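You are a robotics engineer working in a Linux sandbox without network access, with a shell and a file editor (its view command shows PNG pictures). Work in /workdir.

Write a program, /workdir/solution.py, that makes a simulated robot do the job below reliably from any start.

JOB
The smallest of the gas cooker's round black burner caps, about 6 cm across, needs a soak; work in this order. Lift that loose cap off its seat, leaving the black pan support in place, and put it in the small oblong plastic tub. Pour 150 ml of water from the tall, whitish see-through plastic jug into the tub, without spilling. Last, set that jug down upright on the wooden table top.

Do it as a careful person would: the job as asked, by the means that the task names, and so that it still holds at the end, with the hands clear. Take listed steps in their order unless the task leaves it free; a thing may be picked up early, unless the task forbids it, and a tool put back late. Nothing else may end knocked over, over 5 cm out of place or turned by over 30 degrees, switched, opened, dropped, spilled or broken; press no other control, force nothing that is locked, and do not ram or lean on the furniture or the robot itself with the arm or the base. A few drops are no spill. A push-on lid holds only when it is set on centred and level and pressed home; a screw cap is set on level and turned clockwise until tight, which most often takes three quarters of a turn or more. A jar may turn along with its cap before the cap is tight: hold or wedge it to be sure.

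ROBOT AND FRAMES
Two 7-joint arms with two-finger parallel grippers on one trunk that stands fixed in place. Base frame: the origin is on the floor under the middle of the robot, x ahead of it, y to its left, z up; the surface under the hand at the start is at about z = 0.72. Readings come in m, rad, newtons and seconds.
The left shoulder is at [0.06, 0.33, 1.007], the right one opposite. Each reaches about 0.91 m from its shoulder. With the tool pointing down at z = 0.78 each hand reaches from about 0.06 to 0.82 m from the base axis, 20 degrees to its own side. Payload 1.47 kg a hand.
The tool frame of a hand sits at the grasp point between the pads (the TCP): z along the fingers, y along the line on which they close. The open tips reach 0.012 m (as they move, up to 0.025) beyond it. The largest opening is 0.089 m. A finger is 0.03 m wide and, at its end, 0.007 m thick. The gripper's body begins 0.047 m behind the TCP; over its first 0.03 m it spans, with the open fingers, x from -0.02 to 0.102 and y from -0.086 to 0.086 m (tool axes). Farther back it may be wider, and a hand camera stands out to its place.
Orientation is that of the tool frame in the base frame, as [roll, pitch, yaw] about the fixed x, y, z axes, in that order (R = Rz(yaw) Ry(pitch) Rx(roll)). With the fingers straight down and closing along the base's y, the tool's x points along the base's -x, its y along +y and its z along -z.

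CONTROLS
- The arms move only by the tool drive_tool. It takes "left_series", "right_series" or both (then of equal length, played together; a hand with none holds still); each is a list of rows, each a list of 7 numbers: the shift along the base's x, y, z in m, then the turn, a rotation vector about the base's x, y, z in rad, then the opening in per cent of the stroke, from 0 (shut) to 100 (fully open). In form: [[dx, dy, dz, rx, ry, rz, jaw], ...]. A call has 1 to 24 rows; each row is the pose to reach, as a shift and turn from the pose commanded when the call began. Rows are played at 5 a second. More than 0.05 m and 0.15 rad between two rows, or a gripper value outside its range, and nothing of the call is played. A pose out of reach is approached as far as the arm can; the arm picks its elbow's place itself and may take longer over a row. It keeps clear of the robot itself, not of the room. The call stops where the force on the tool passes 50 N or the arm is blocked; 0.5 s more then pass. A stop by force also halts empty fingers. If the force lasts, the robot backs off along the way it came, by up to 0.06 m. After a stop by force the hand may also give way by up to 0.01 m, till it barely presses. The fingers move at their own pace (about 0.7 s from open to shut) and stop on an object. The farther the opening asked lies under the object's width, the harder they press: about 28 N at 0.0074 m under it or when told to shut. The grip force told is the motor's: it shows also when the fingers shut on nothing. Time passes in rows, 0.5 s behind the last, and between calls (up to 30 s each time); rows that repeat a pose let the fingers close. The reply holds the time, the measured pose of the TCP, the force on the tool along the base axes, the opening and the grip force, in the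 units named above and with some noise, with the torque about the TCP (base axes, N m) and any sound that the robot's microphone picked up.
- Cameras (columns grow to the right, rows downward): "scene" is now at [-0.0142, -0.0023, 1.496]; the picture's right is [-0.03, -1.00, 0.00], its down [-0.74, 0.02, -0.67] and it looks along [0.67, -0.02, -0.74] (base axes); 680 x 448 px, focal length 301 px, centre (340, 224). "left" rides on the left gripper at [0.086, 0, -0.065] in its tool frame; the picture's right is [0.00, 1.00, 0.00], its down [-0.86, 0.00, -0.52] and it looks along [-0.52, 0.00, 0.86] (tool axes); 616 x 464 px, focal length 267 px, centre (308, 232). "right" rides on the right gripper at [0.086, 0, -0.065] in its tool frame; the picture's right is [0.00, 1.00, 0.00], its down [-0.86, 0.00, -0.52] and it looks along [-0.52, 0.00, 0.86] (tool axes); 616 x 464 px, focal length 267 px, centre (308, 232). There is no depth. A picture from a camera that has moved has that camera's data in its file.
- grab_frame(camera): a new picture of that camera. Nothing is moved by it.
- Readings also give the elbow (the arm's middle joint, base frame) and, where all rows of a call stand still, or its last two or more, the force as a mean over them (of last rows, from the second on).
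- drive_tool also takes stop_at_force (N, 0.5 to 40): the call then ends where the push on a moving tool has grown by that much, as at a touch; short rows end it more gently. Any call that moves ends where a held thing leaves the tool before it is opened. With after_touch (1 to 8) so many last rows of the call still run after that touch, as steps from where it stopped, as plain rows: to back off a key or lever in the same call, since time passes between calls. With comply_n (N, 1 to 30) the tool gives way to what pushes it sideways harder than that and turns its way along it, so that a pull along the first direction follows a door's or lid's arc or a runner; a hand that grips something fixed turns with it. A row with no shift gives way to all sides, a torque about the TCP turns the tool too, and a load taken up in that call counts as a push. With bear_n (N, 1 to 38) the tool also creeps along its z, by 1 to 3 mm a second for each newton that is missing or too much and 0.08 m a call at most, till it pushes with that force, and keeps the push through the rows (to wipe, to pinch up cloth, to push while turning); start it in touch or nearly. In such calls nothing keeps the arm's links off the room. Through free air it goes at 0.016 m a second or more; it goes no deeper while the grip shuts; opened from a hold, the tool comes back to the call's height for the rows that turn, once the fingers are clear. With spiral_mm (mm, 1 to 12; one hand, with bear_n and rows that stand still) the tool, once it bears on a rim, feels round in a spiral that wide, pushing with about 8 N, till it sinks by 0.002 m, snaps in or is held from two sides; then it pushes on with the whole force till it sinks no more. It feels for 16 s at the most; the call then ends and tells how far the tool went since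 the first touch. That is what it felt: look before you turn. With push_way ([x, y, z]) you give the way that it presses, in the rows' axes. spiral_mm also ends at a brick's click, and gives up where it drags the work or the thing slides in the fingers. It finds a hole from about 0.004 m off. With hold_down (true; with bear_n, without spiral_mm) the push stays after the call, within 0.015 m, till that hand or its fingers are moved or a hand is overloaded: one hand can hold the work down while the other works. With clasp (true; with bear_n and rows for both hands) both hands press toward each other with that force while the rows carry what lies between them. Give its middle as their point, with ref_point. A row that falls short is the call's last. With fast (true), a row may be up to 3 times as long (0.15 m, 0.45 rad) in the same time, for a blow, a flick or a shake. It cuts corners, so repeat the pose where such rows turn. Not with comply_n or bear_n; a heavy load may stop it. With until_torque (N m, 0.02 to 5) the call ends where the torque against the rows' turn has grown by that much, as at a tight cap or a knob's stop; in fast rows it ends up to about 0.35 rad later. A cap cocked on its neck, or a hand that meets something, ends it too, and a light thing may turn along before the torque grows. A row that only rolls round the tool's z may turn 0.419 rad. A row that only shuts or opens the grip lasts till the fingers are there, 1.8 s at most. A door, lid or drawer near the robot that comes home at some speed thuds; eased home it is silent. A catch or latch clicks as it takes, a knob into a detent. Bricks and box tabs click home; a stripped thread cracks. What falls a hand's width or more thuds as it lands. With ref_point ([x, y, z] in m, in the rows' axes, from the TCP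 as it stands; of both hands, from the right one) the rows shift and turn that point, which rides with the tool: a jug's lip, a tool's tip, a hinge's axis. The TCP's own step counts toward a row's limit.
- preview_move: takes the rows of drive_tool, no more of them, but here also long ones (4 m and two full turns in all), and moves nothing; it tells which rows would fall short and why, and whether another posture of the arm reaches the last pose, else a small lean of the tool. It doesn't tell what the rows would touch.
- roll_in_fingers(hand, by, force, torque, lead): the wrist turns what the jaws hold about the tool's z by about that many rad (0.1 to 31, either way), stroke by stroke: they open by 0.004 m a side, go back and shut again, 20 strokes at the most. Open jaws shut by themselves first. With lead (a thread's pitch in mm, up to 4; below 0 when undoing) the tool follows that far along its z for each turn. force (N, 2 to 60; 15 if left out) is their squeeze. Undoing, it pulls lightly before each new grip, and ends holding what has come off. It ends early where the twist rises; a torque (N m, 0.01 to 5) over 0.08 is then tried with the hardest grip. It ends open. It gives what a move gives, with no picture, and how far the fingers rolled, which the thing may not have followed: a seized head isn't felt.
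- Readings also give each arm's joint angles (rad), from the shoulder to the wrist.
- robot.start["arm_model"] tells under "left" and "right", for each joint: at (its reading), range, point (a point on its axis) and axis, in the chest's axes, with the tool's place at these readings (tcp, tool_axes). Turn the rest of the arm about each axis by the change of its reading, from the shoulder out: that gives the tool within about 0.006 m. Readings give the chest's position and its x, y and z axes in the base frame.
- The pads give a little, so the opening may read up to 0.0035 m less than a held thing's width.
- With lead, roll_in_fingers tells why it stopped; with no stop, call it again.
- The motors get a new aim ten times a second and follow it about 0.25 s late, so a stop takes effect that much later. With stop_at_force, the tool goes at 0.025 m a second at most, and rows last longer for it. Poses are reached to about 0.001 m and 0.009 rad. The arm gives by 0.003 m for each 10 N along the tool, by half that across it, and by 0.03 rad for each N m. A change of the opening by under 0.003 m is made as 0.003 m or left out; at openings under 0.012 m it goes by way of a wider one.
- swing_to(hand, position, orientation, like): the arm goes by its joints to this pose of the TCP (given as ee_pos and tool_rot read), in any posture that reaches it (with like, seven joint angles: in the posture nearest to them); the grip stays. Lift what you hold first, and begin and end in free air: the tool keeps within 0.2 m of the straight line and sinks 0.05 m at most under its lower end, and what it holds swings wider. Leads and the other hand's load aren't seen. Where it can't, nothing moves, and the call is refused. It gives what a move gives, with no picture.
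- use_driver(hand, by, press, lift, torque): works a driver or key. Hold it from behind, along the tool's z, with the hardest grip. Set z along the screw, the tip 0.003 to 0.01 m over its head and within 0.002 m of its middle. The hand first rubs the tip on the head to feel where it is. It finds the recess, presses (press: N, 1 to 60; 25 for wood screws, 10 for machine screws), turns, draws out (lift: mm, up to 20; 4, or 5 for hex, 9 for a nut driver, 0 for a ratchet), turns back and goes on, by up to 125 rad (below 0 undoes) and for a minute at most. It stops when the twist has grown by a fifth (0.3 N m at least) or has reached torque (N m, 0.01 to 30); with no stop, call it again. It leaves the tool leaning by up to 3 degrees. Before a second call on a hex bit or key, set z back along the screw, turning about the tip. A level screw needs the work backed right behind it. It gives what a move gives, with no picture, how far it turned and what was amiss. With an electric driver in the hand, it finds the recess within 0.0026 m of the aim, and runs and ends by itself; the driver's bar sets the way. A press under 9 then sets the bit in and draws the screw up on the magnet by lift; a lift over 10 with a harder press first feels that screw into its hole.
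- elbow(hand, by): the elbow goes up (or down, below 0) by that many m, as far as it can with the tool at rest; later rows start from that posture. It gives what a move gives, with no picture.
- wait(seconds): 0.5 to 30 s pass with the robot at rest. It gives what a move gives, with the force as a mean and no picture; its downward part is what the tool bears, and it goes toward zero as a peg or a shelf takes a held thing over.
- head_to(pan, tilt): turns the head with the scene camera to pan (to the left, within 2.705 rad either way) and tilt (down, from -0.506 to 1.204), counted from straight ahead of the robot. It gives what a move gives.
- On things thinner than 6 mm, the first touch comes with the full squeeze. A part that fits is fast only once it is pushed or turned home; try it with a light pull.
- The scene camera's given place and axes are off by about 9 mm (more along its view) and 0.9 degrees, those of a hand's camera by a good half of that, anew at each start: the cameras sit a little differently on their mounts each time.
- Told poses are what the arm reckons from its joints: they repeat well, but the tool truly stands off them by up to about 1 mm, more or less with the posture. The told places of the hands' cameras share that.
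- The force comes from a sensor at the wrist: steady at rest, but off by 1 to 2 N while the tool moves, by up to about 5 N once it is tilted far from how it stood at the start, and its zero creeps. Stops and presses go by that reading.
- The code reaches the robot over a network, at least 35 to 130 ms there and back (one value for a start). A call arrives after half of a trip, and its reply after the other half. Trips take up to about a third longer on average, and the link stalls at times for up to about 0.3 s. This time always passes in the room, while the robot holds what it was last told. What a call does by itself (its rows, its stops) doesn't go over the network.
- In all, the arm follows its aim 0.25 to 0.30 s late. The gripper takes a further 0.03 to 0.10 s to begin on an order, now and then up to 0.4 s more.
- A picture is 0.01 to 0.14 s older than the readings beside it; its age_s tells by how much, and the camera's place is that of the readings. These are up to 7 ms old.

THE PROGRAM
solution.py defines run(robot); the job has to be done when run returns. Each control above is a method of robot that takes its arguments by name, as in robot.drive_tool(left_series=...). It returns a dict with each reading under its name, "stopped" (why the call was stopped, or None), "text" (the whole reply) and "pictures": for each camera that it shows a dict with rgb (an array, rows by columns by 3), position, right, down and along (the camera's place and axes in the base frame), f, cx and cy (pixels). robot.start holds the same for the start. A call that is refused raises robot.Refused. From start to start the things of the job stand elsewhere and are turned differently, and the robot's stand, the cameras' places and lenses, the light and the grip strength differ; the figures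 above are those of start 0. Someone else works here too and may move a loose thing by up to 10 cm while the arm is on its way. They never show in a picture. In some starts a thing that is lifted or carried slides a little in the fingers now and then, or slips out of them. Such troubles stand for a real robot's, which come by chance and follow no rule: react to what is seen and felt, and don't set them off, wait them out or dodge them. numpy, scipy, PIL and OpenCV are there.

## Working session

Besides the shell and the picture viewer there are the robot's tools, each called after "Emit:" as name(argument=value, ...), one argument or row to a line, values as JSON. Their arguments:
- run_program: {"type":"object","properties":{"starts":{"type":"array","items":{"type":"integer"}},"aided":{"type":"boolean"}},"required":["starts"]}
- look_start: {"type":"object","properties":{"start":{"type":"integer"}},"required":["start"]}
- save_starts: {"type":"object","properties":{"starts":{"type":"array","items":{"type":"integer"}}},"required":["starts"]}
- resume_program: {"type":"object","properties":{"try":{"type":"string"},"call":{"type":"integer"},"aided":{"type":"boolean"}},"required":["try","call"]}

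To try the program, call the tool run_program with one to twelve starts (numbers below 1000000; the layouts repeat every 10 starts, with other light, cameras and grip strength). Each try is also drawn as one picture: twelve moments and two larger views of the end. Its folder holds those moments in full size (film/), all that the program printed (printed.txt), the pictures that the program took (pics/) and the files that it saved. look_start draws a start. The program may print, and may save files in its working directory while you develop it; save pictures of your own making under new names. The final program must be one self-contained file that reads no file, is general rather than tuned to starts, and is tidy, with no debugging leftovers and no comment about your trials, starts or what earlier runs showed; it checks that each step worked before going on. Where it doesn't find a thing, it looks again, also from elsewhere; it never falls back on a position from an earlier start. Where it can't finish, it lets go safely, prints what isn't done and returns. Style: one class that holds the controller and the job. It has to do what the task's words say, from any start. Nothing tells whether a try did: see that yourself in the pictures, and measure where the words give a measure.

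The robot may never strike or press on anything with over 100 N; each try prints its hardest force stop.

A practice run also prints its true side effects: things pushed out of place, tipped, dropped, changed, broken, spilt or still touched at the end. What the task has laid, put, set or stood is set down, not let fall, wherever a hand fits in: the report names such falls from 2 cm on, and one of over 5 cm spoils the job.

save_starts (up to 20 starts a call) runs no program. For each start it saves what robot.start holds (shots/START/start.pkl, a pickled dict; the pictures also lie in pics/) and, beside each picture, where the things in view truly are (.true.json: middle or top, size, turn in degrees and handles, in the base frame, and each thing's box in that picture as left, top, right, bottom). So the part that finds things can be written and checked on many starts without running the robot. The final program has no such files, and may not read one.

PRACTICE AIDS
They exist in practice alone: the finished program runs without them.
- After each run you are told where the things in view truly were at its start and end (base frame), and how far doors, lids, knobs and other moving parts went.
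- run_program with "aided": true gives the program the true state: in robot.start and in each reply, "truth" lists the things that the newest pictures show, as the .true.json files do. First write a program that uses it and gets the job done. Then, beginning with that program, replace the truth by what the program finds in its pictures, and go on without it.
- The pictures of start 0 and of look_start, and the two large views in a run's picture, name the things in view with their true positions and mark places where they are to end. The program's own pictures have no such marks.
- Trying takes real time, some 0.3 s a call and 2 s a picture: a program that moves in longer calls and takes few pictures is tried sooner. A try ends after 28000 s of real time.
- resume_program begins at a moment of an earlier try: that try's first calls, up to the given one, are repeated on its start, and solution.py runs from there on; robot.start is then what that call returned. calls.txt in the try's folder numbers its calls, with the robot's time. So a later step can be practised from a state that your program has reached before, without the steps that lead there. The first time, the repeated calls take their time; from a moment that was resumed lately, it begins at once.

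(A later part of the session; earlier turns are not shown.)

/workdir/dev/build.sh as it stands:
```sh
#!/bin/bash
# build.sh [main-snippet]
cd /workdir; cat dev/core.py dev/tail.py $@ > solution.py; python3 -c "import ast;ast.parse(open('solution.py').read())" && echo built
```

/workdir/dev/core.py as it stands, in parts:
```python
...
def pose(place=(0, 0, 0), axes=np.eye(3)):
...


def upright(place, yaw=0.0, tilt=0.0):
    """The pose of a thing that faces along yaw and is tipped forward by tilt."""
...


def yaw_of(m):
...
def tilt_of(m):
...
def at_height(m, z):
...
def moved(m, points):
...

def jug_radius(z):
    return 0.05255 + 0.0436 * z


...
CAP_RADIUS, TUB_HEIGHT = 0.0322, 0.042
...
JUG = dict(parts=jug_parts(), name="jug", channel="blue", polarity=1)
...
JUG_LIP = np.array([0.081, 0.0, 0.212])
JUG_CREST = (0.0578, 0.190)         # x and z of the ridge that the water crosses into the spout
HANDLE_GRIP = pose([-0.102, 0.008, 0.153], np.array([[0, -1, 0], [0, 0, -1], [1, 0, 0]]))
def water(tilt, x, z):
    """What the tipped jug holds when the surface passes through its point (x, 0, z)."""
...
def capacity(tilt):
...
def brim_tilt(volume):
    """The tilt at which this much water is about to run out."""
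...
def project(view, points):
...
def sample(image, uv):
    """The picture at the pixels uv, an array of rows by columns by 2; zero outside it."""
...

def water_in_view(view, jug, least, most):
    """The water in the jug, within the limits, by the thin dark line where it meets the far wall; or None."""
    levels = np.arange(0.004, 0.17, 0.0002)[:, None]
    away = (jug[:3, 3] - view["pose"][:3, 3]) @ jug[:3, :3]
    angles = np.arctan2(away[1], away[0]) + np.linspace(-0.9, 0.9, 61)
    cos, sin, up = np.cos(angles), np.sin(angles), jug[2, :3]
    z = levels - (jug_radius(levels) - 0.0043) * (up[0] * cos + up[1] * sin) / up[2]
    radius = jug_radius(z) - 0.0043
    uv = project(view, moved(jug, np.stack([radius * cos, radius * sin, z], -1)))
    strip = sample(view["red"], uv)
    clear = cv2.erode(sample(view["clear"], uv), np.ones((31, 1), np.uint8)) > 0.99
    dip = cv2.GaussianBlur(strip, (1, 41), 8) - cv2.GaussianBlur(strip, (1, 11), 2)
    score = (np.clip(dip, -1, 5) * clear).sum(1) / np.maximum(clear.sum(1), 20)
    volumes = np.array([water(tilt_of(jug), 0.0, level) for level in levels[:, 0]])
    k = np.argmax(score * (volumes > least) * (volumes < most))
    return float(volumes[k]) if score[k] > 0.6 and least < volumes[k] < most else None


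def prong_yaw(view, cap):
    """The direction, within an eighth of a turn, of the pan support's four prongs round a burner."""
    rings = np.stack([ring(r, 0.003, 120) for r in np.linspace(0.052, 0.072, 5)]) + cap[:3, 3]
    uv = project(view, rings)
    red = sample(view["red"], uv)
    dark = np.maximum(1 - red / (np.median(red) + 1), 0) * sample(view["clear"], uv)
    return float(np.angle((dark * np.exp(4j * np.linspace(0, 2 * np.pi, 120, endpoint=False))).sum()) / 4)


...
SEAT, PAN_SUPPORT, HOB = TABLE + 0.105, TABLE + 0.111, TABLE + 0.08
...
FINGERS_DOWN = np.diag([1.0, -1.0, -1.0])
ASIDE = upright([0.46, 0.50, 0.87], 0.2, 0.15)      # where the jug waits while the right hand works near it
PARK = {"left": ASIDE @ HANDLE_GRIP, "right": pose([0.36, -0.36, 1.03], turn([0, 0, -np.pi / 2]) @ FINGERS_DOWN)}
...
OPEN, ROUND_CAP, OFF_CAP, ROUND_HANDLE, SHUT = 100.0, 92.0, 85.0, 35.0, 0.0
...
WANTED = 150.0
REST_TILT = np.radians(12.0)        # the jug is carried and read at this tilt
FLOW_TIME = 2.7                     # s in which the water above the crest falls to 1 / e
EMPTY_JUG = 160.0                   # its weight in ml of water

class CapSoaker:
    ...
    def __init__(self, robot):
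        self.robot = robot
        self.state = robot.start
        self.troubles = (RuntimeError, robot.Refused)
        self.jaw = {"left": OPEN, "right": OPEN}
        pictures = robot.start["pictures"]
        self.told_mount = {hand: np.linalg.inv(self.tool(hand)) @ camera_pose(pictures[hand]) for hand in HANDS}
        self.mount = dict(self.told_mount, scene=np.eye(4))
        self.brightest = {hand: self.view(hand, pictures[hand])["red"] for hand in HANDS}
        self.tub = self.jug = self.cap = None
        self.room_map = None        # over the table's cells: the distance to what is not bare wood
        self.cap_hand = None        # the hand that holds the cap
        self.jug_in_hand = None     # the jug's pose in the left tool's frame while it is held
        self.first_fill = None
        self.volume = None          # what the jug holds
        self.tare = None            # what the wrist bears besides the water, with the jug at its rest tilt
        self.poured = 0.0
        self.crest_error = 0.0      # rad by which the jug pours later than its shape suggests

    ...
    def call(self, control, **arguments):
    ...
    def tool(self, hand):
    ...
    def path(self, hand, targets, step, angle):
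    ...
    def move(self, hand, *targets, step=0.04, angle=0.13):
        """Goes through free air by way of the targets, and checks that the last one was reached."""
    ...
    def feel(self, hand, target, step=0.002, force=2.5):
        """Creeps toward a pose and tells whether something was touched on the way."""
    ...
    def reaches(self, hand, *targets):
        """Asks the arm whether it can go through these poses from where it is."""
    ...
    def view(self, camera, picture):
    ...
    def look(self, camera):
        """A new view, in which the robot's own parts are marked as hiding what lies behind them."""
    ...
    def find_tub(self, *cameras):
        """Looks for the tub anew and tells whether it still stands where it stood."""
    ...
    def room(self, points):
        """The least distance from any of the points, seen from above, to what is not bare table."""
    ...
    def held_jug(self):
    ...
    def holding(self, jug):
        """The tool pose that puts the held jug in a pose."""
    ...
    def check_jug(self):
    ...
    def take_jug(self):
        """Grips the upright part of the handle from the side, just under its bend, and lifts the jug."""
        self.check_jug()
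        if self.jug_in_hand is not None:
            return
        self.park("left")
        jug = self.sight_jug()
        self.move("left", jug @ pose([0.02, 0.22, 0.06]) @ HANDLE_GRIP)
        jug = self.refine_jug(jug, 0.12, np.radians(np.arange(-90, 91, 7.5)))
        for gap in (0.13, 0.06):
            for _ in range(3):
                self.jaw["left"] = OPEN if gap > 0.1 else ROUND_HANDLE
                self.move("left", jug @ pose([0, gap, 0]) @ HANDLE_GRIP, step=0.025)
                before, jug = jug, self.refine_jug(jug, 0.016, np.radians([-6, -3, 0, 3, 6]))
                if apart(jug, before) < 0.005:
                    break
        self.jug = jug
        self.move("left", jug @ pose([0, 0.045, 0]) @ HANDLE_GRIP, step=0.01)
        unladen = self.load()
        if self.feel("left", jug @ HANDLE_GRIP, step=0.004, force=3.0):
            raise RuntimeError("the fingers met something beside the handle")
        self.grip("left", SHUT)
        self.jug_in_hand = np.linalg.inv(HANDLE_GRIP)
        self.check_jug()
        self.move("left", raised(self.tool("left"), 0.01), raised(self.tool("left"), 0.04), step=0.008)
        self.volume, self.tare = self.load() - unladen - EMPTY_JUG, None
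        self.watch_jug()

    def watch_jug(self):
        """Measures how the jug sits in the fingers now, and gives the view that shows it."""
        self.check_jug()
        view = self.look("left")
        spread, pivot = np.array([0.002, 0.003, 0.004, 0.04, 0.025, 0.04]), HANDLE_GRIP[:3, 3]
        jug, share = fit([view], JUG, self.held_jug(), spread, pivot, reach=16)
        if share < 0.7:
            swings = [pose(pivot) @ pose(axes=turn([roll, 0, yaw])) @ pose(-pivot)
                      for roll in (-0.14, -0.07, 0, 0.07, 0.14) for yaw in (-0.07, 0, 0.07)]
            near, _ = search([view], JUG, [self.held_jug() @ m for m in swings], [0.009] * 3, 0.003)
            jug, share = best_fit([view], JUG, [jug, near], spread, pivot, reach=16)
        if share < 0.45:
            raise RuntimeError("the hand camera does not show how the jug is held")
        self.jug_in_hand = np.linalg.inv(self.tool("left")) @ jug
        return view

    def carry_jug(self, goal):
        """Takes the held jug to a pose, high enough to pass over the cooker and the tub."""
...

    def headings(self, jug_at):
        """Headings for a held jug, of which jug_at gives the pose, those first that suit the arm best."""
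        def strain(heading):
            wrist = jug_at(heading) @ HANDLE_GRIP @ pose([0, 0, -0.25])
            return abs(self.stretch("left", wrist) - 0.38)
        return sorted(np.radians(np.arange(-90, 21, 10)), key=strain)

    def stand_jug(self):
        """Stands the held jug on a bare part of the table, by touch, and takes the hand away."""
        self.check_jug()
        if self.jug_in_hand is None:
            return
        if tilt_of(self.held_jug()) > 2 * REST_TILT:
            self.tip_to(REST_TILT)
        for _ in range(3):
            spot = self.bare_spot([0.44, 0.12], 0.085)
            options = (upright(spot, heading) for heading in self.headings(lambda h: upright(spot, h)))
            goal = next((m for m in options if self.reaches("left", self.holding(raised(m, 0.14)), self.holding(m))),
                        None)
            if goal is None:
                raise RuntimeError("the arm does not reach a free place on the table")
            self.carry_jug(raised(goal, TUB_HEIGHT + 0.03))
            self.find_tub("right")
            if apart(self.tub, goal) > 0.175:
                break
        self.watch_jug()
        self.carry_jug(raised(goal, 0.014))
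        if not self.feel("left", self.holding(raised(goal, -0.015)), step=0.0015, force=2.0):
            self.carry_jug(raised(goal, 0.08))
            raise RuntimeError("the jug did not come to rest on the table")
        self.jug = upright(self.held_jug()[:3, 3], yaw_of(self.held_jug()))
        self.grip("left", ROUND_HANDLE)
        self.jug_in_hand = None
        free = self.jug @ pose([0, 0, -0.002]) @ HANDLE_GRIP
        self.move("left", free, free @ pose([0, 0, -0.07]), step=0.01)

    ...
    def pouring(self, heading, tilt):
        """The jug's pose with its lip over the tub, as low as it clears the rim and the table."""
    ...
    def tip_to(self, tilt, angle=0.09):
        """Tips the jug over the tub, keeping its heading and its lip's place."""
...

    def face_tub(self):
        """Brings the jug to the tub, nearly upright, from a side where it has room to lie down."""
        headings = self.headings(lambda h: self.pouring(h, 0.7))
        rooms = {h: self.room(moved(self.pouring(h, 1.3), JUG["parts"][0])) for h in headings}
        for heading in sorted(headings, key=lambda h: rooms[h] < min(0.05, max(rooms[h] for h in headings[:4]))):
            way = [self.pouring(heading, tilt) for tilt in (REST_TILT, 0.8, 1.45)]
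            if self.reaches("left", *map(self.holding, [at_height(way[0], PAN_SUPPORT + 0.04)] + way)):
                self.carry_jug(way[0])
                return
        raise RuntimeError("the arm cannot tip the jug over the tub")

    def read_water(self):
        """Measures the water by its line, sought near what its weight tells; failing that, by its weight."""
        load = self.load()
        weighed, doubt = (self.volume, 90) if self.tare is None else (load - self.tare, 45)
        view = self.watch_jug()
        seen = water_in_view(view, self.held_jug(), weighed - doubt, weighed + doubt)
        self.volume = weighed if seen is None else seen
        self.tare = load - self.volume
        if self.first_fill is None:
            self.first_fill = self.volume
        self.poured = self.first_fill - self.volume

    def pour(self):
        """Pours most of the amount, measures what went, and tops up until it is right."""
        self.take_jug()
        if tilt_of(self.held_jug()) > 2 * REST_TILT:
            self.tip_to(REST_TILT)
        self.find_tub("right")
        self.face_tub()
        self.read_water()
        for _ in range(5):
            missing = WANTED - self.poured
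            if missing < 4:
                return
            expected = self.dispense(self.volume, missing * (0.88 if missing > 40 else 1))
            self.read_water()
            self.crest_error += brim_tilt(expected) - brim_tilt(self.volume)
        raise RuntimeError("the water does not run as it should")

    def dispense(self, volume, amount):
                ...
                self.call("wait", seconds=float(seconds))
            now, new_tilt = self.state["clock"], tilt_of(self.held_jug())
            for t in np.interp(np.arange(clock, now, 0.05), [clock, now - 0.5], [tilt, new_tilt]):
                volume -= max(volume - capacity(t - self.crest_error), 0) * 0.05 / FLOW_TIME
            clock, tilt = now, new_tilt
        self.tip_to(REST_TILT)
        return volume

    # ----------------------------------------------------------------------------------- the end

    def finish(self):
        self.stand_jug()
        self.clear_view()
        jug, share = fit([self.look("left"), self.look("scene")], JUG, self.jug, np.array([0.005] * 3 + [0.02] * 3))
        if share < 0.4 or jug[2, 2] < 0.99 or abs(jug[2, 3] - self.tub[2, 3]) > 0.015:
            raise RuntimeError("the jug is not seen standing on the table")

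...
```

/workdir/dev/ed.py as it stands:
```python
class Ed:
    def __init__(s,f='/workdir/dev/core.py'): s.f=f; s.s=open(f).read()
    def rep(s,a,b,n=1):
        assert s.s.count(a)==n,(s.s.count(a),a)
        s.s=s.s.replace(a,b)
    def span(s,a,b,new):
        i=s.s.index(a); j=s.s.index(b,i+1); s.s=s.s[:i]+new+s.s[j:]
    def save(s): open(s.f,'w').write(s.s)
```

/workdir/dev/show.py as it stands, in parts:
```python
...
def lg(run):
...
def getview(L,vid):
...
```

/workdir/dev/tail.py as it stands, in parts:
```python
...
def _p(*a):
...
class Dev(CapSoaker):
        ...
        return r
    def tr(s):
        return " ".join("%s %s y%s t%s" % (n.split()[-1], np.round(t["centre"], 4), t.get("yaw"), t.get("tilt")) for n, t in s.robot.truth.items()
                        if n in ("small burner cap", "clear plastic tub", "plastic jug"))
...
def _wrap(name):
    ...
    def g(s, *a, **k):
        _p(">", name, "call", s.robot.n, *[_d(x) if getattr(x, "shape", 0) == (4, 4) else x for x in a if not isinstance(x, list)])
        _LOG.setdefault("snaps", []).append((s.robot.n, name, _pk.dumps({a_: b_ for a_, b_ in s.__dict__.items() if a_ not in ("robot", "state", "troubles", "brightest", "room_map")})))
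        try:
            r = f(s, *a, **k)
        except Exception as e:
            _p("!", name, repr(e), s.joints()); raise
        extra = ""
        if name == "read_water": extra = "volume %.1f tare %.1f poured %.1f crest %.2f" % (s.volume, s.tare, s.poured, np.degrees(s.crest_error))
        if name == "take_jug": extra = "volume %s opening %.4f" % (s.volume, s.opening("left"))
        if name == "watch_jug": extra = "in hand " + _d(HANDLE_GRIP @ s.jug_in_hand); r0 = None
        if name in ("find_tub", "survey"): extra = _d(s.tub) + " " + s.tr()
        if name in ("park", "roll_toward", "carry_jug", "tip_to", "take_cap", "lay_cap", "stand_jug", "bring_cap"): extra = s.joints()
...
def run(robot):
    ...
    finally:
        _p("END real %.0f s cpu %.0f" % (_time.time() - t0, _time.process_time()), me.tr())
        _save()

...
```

View /workdir/dev/m.png

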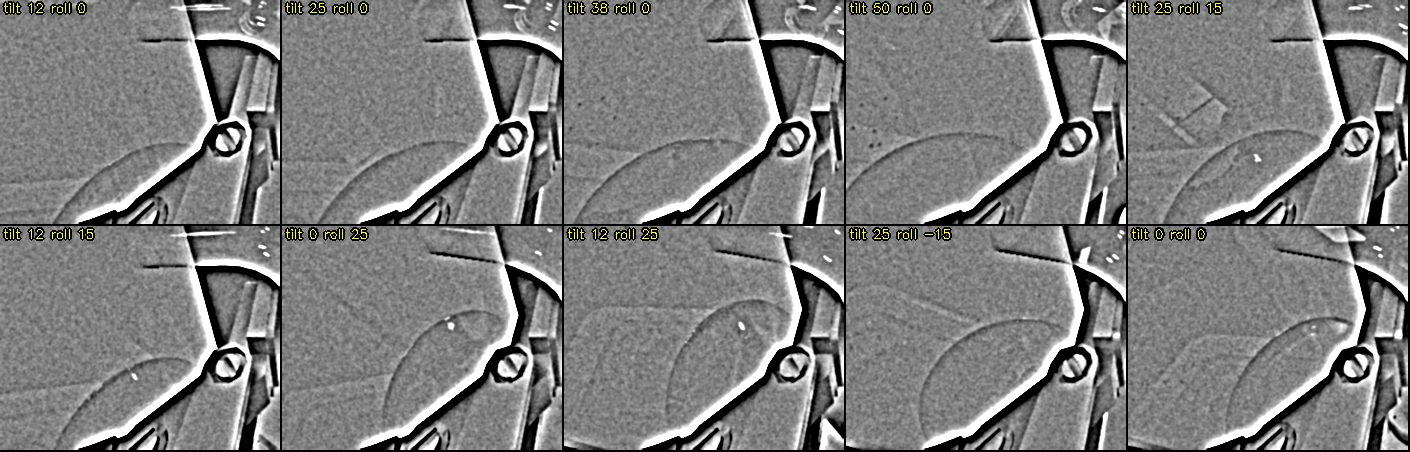

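```bash
cd /workdir; cat > dev/t_wl.py <<'EOF'
from show import *
def true_tilt(j): return np.arccos(j[2,2])
def profile(view,grey,jug,delta,lo=-0.7,hi=1.4,sig=2):
    levels=np.arange(-0.02,0.12,0.0002)[:,None]
    away=(jug[:3,3]-view['pose'][:3,3])@jug[:3,:3]
    ang=np.arctan2(away[1],away[0])+np.linspace(lo,hi,81)
    c,s,up=np.cos(ang),np.sin(ang),jug[2,:3]
    slope=-(up[0]*c+up[1]*s)/up[2]
    z=(levels+(jug_radius(0)-delta)*slope)/(1-0.0436*slope)
    r=jug_radius(z)-delta
    uv=project(view,moved(jug,np.stack([r*c,r*s,z],-1)))
    strip=sample(grey,uv)
    bright=cv2.erode((grey>0.8*np.median(strip[strip>100])).astype(np.uint8),np.ones((9,9),np.uint8),borderValue=0).astype(np.float32)
    clear=cv2.erode(sample(bright,uv),np.ones((21,1),np.uint8))>0.99
    clear&=z>0.005
    dip=cv2.GaussianBlur(strip,(1,41),8)-cv2.GaussianBlur(strip,(1,11),sig)
    return levels[:,0],(np.clip(dip,-1,3)*clear).sum(1)/np.maximum(clear.sum(1),30),clear.sum(1)
if __name__=='__main__':
    L=lg('8s1'); E=[e for e in L['events'] if e[0]=='exp']; D=[]
    for e,e2 in zip(E[::2],E[1::2]):
        v=getview(L,e2[1]); w=getview(L,e[1]); g=v['rgb'].mean(2) if e[3:5]==(0,25) else (v['rgb'].mean(2)+w['rgb'].mean(2))/2
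        D.append((v,g,e2[2],e[3:5]))
    for run in('7s0','7s1'):
        L=lg(run)
        for e in L['events']:
            if e[0]=='fit' and e[1]=='jug' and len(e[2])==1:
                v=getview(L,e[2][0])
                if v['jug_in_hand'] is not None: D.append((v,v['rgb'].mean(2),e[3][0],(run,e[2][0],round(np.degrees(tilt_of(e[3][0]))))))
    for v,g,j,lab in D:
        out=[]
        for delta in(0.001,0.002,0.003,0.004,0.005,0.006):
            lv,sc,n=profile(v,g,j,delta); vol=np.array([water(true_tilt(j),0,l) for l in lv]); k=np.argmax(sc*(vol>150)*(vol<450))
            out.append('%3.0f %.2f'%(vol[k],sc[k]))
        print('%-24s'%str(lab),' | '.join(out),' n',n[k],'2nd %.2f'%sc[(abs(vol-vol[k])>25)&(vol>100)&(vol<500)].max())
EOF
python3 dev/t_wl.py
```

```text
(12, 0)                  191 1.45 | 202 1.46 | 212 1.46 | 222 1.48 | 234 1.47 | 244 1.46  n 48 2nd 0.15
(25, 0)                  188 1.33 | 200 1.38 | 211 1.40 | 223 1.39 | 235 1.41 | 247 1.45  n 51 2nd 0.17
(38, 0)                  187 1.44 | 198 1.55 | 209 1.62 | 221 1.67 | 235 1.73 | 247 1.76  n 55 2nd 0.11
(50, 0)                  182 1.51 | 194 1.53 | 205 1.58 | 217 1.61 | 228 1.62 | 240 1.62  n 48 2nd 0.12
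(25, 15)                 184 1.58 | 196 1.62 | 209 1.63 | 221 1.62 | 234 1.63 | 248 1.67  n 51 2nd 0.10
(12, 15)                 185 1.38 | 195 1.37 | 209 1.36 | 219 1.35 | 231 1.34 | 244 1.32  n 48 2nd 0.25
(0, 25)                  185 1.00 | 195 1.03 | 207 1.07 | 219 1.06 | 229 1.05 | 241 1.03  n 72 2nd 0.20
(12, 25)                 180 0.72 | 195 0.76 | 207 0.79 | 222 0.83 | 234 0.85 | 247 0.83  n 76 2nd 0.15
(25, -15)                182 0.83 | 193 0.95 | 204 1.14 | 217 1.27 | 233 1.24 | 244 1.19  n 81 2nd 0.11
(0, 0)                   188 1.07 | 198 1.17 | 208 1.28 | 220 1.32 | 230 1.29 | 240 1.22  n 80 2nd 0.32
('7s0', '66_left', 2)    329 2.11 | 339 2.13 | 350 2.10 | 358 2.11 | 369 2.09 | 379 2.04  n 59 2nd 0.26
('7s0', '73_left', 12)   328 1.72 | 338 1.73 | 350 1.69 | 360 1.68 | 373 1.62 | 383 1.57  n 60 2nd 0.09
('7s0', '75_left', 66)   307 0.26 | 323 0.25 | 290 0.23 | 300 0.26 | 314 0.27 | 328 0.24  n 43 2nd 0.19
('7s0', '82_left', 12)   439 0.07 | 366 0.07 | 376 0.06 | 387 0.07 | 401 0.08 | 413 0.07  n 61 2nd 0.07
('7s0', '84_left', 71)   428 0.24 | 442 0.29 | 435 0.18 | 364 0.16 | 377 0.14 | 450 0.12  n 32 2nd 0.21
('7s0', '91_left', 12)   196 1.51 | 208 1.51 | 220 1.52 | 232 1.48 | 244 1.44 | 254 1.38  n 57 2nd 0.06
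('7s0', '93_left', 71)   205 0.32 | 357 0.16 | 425 0.16 | 440 0.22 | 208 0.21 | 221 0.18  n 44 2nd 0.25
('7s0', '99_left', 12)   185 0.26 | 196 0.26 | 208 0.26 | 220 0.24 | 232 0.23 | 244 0.22  n 57 2nd 0.06
('7s0', '101_left', 72)  417 0.23 | 431 0.22 | 447 0.18 | 414 0.22 | 430 0.21 | 411 0.15  n 33 2nd 0.17
('7s0', '108_left', 12)  170 1.63 | 181 1.60 | 193 1.59 | 205 1.57 | 217 1.53 | 229 1.49  n 56 2nd 0.09
('7s0', '114_left', 0)   171 2.15 | 183 2.15 | 193 2.18 | 203 2.14 | 213 2.14 | 223 2.12  n 53 2nd 0.33
('7s1', '69_left', 2)    341 1.82 | 351 1.84 | 360 1.86 | 369 1.86 | 379 1.84 | 390 1.85  n 50 2nd 0.20
('7s1', '76_left', 12)   343 1.22 | 352 1.24 | 362 1.25 | 373 1.24 | 383 1.26 | 393 1.24  n 52 2nd 0.15
('7s1', '78_left', 66)   312 0.23 | 153 0.26 | 163 0.28 | 347 0.24 | 329 0.23 | 318 0.30  n 31 2nd 0.22
('7s1', '85_left', 12)   230 1.15 | 240 1.12 | 252 1.13 | 262 1.12 | 273 1.12 | 283 1.14  n 49 2nd 0.21
('7s1', '87_left', 70)   417 0.29 | 430 0.27 | 334 0.23 | 290 0.22 | 321 0.22 | 217 0.30  n 33 2nd 0.22
('7s1', '94_left', 12)   198 0.87 | 208 0.91 | 218 0.92 | 230 0.93 | 240 0.92 | 251 0.93  n 48 2nd 0.13
('7s1', '96_left', 71)   326 0.23 | 337 0.30 | 347 0.32 | 359 0.25 | 371 0.14 | 314 0.15  n 27 2nd 0.20
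('7s1', '102_left', 12)  191 1.15 | 202 1.14 | 212 1.12 | 223 1.12 | 234 1.13 | 244 1.10  n 48 2nd 0.18
('7s1', '108_left', 0)   188 1.70 | 198 1.73 | 208 1.71 | 218 1.66 | 226 1.66 | 237 1.66  n 45 2nd 0.22
```

```bash
cd /workdir; python3 - <<'EOF'
import sys; sys.path.insert(0,'dev')
from ed import Ed
e=Ed()
e.span('def water_in_view(','def prong_yaw(','''def water_in_view(view, jug, least, most):
    """The water in the jug, within the limits, by the thin dark line where it meets the far wall; or None."""
    levels, inset, up = np.arange(-0.02, 0.16, 0.0002)[:, None], 0.0043, jug[2, :3]
    away = (jug[:3, 3] - view["pose"][:3, 3]) @ jug[:3, :3]
    angles = np.arctan2(away[1], away[0]) + np.linspace(-0.7, 1.4, 81)
    slope = -(up[0] * np.cos(angles) + up[1] * np.sin(angles)) / up[2]
    z = (levels + (jug_radius(0) - inset) * slope) / (1 - JUG_TAPER * slope)
    radius = jug_radius(z) - inset
    uv = project(view, moved(jug, np.stack([radius * np.cos(angles), radius * np.sin(angles), z], -1)))
    grey = view["rgb"].mean(2)
    strip = sample(grey, uv)
    wall = cv2.erode(np.float32(grey > 0.8 * np.percentile(strip, 80)), np.ones((9, 9), np.uint8), borderValue=0)
    clear = (cv2.erode(sample(wall, uv), np.ones((21, 1), np.uint8)) > 0.99) & (z > 0.005)
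    dip = cv2.GaussianBlur(strip, (1, 41), 8) - cv2.GaussianBlur(strip, (1, 11), 2)
    score = (np.clip(dip, -1, 3) * clear).sum(1) / np.maximum(clear.sum(1), 30)
    volumes = np.array([water(np.arccos(up[2]), 0.0, level) for level in levels[:, 0]])
    score[(volumes < least) | (volumes > most)] = 0
    return float(volumes[score.argmax()]) if score.max() > 0.45 else None


''')
e.rep('''def jug_radius(z):
    return 0.05255 + 0.0436 * z''','''JUG_TAPER = 0.0436


def jug_radius(z):
    return 0.05255 + JUG_TAPER * z''')
e.rep('JUG_CREST = (0.0578, 0.190) ','JUG_CREST = (0.0567, 0.190) ')
e.rep('EMPTY_JUG = 160.0','EMPTY_JUG = 175.0')
e.rep('''REST_TILT = np.radians(12.0)        # the jug is carried and read at this tilt
''','''CARRY_TILT, READ_TILT = np.radians([8.0, 35.0])
''')
e.rep('''        self.first_fill = None
        self.volume = None          # what the jug holds
        self.tare = None            # what the wrist bears besides the water, with the jug at its rest tilt
''','''        self.volume = None          # what the jug held at the last reading
        self.expected = None        # what it should hold now, by the flow law
        self.line_seen = False      # whether the volume rests on the water's line, not on weight alone
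        self.tare = None            # what the wrist bears besides the water during a reading
''')
e.rep('''        self.volume, self.tare = self.load() - unladen - EMPTY_JUG, None
''','''        if self.volume is None:
            self.volume = self.expected = self.load() - unladen - EMPTY_JUG
''')
e.rep('''    def watch_jug(self):
        """Measures how the jug sits in the fingers now, and gives the view that shows it."""
        self.check_jug()
        view = self.look("left")
''','''    def watch_jug(self):
        """Measures how the jug sits in the fingers now, and gives the view that shows it."""
        self.check_jug()
        view = self.look("left")
''')
e.rep('''        if tilt_of(self.held_jug()) > 2 * REST_TILT:
            self.tip_to(REST_TILT)
        for _ in range(3):
            spot''','''        self.right_jug()
        for _ in range(3):
            spot''')
e.rep('''    def headings(self''','''    def right_jug(self):
        """Tips the held jug back where it is, high enough for its foot to swing over the tub."""
        jug, here = self.held_jug(), self.tool("left")
        if tilt_of(jug) > 2 * CARRY_TILT:
            high = at_height(here, max(here[2, 3], self.tub[2, 3] + TUB_HEIGHT + 0.23))
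            level = self.holding(upright(jug[:3, 3], yaw_of(jug), CARRY_TILT))
            self.move("left", high, pose(high[:3, 3], level[:3, :3]), step=0.02, angle=0.09)

    def headings(self''')
e.span('    def face_tub(self','    # ----------------------------------------------------------------------------------- the end','''    def face_tub(self):
        """Brings the jug to the tub, nearly upright, from a side where it has room to lie down."""
        headings = self.headings(lambda h: self.pouring(h, 0.7))
        rooms = {h: self.room(moved(self.pouring(h, 1.3), JUG["parts"][0])) for h in headings}
        for heading in sorted(headings, key=lambda h: rooms[h] < min(0.05, max(rooms[h] for h in headings[:4]))):
            way = [self.pouring(heading, tilt) for tilt in (CARRY_TILT, 0.8, 1.45)]
            if self.reaches("left", *map(self.holding, [at_height(way[0], PAN_SUPPORT + 0.04)] + way)):
                self.carry_jug(way[0])
                return
        raise RuntimeError("the arm cannot tip the jug over the tub")

    def check_aim(self):
        self.watch_jug()
        if not self.find_tub("right"):
            raise RuntimeError("the tub was moved")

    def read_water(self):
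        """Measures the water by its line, sought near what weight and flow tell; failing that, by those."""
        self.tip_to(READ_TILT)
        load = self.load()
        guess = self.expected if self.tare is None else (self.expected + load - self.tare) / 2
        doubt = 45 if self.line_seen else 90
        view = self.watch_jug()
        for count in range(2, 7):
            view["rgb"] += (self.look("left")["rgb"] - view["rgb"]) / count
            seen = water_in_view(view, self.held_jug(), guess - doubt, guess + doubt)
            if seen is not None:
                break
        now = guess if seen is None else seen
        self.poured += self.volume - (now if self.line_seen else guess)
        if self.line_seen:
            self.crest_error += brim_tilt(self.expected) - brim_tilt(now)
        self.volume, self.expected, self.tare = now, now, load - now
        self.line_seen |= seen is not None

    def pour(self):
        """Pours most of the amount, measures what went, and tops up until it is right."""
        self.take_jug()
        self.right_jug()
        self.find_tub("right")
        self.face_tub()
        self.check_aim()
        for _ in range(6):
            self.read_water()
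            missing = WANTED - self.poured
            if missing < 4:
                return
            self.dispense(missing - 20 if missing > 50 else missing)
        raise RuntimeError("the water does not run as it should")

    def dispense(self, amount):
        """Tips the jug until, by the flow law, the amount has run out."""
        goal = self.volume - amount
        self.tip_to(brim_tilt(self.volume) + self.crest_error - np.radians(5))
        self.check_aim()
        aim = brim_tilt(goal - 10) + self.crest_error
        while self.expected > goal + 1 and aim < np.pi / 2:
            clock, tilt = self.state["clock"], tilt_of(self.held_jug())
            excess, missing = self.expected - capacity(tilt - self.crest_error), self.expected - goal
            if excess < missing + 4:
                self.tip_to(aim, angle=0.012)
                aim += 0.003
            else:
                seconds = FLOW_TIME * np.log(excess / (excess - missing)) - 1.0
                if seconds < 0.5:
                    break
                self.call("wait", seconds=float(seconds))
            times = np.arange(clock, self.state["clock"], 0.05)
            for t in np.interp(times, [clock, self.state["clock"] - 0.5], [tilt, tilt_of(self.held_jug())]):
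                self.expected -= max(self.expected - capacity(t - self.crest_error), 0) * 0.05 / FLOW_TIME

''')
e.rep('''ASIDE = upright([0.46, 0.50, 0.87], 0.2, 0.15)      #''','''ASIDE = upright([0.46, 0.50, 0.87], 0.2, 0.15)  #''')
e.save()
t=Ed('dev/tail.py')
t.rep('''volume %.1f tare %.1f poured %.1f crest %.2f" % (s.volume, s.tare, s.poured, np.degrees(s.crest_error))''','''volume %.1f tare %.1f poured %.1f crest %.2f" % (s.volume, s.tare, s.poured, np.degrees(s.crest_error))
        if name == "dispense": extra = "expected %.1f" % s.expected''')
t.rep('''    def tr(s):''','''    def feel(s, hand, target, **k):
        if hand == "left" and s.jug_in_hand is not None: s.laden = np.mean([s.load() for _ in range(2)])
        return super().feel(hand, target, **k)
    def grip(s, hand, jaw):
        held = hand == "left" and s.jug_in_hand is not None and jaw == ROUND_HANDLE and hasattr(s, "laden")
        super().grip(hand, jaw)
        if held: _p("END set-down weight %.1f volume %.1f" % (s.laden - np.mean([s.load() for _ in range(2)]), s.volume))
    def tr(s):''')
t.rep('''        if name == "take_jug": extra = "volume %s opening %.4f"''','''        if name == "take_jug": extra = "END volume %s opening %.4f"''')
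t.rep('''        _p("END real %.0f s cpu %.0f" % (_time.time() - t0, _time.process_time()), me.tr())''','''        _p("END real %.0f s cpu %.0f" % (_time.time() - t0, _time.process_time()))''')
t.save()
EOF
grep -n REST_TILT dev/core.py; dev/build.sh
```

```text
built
```

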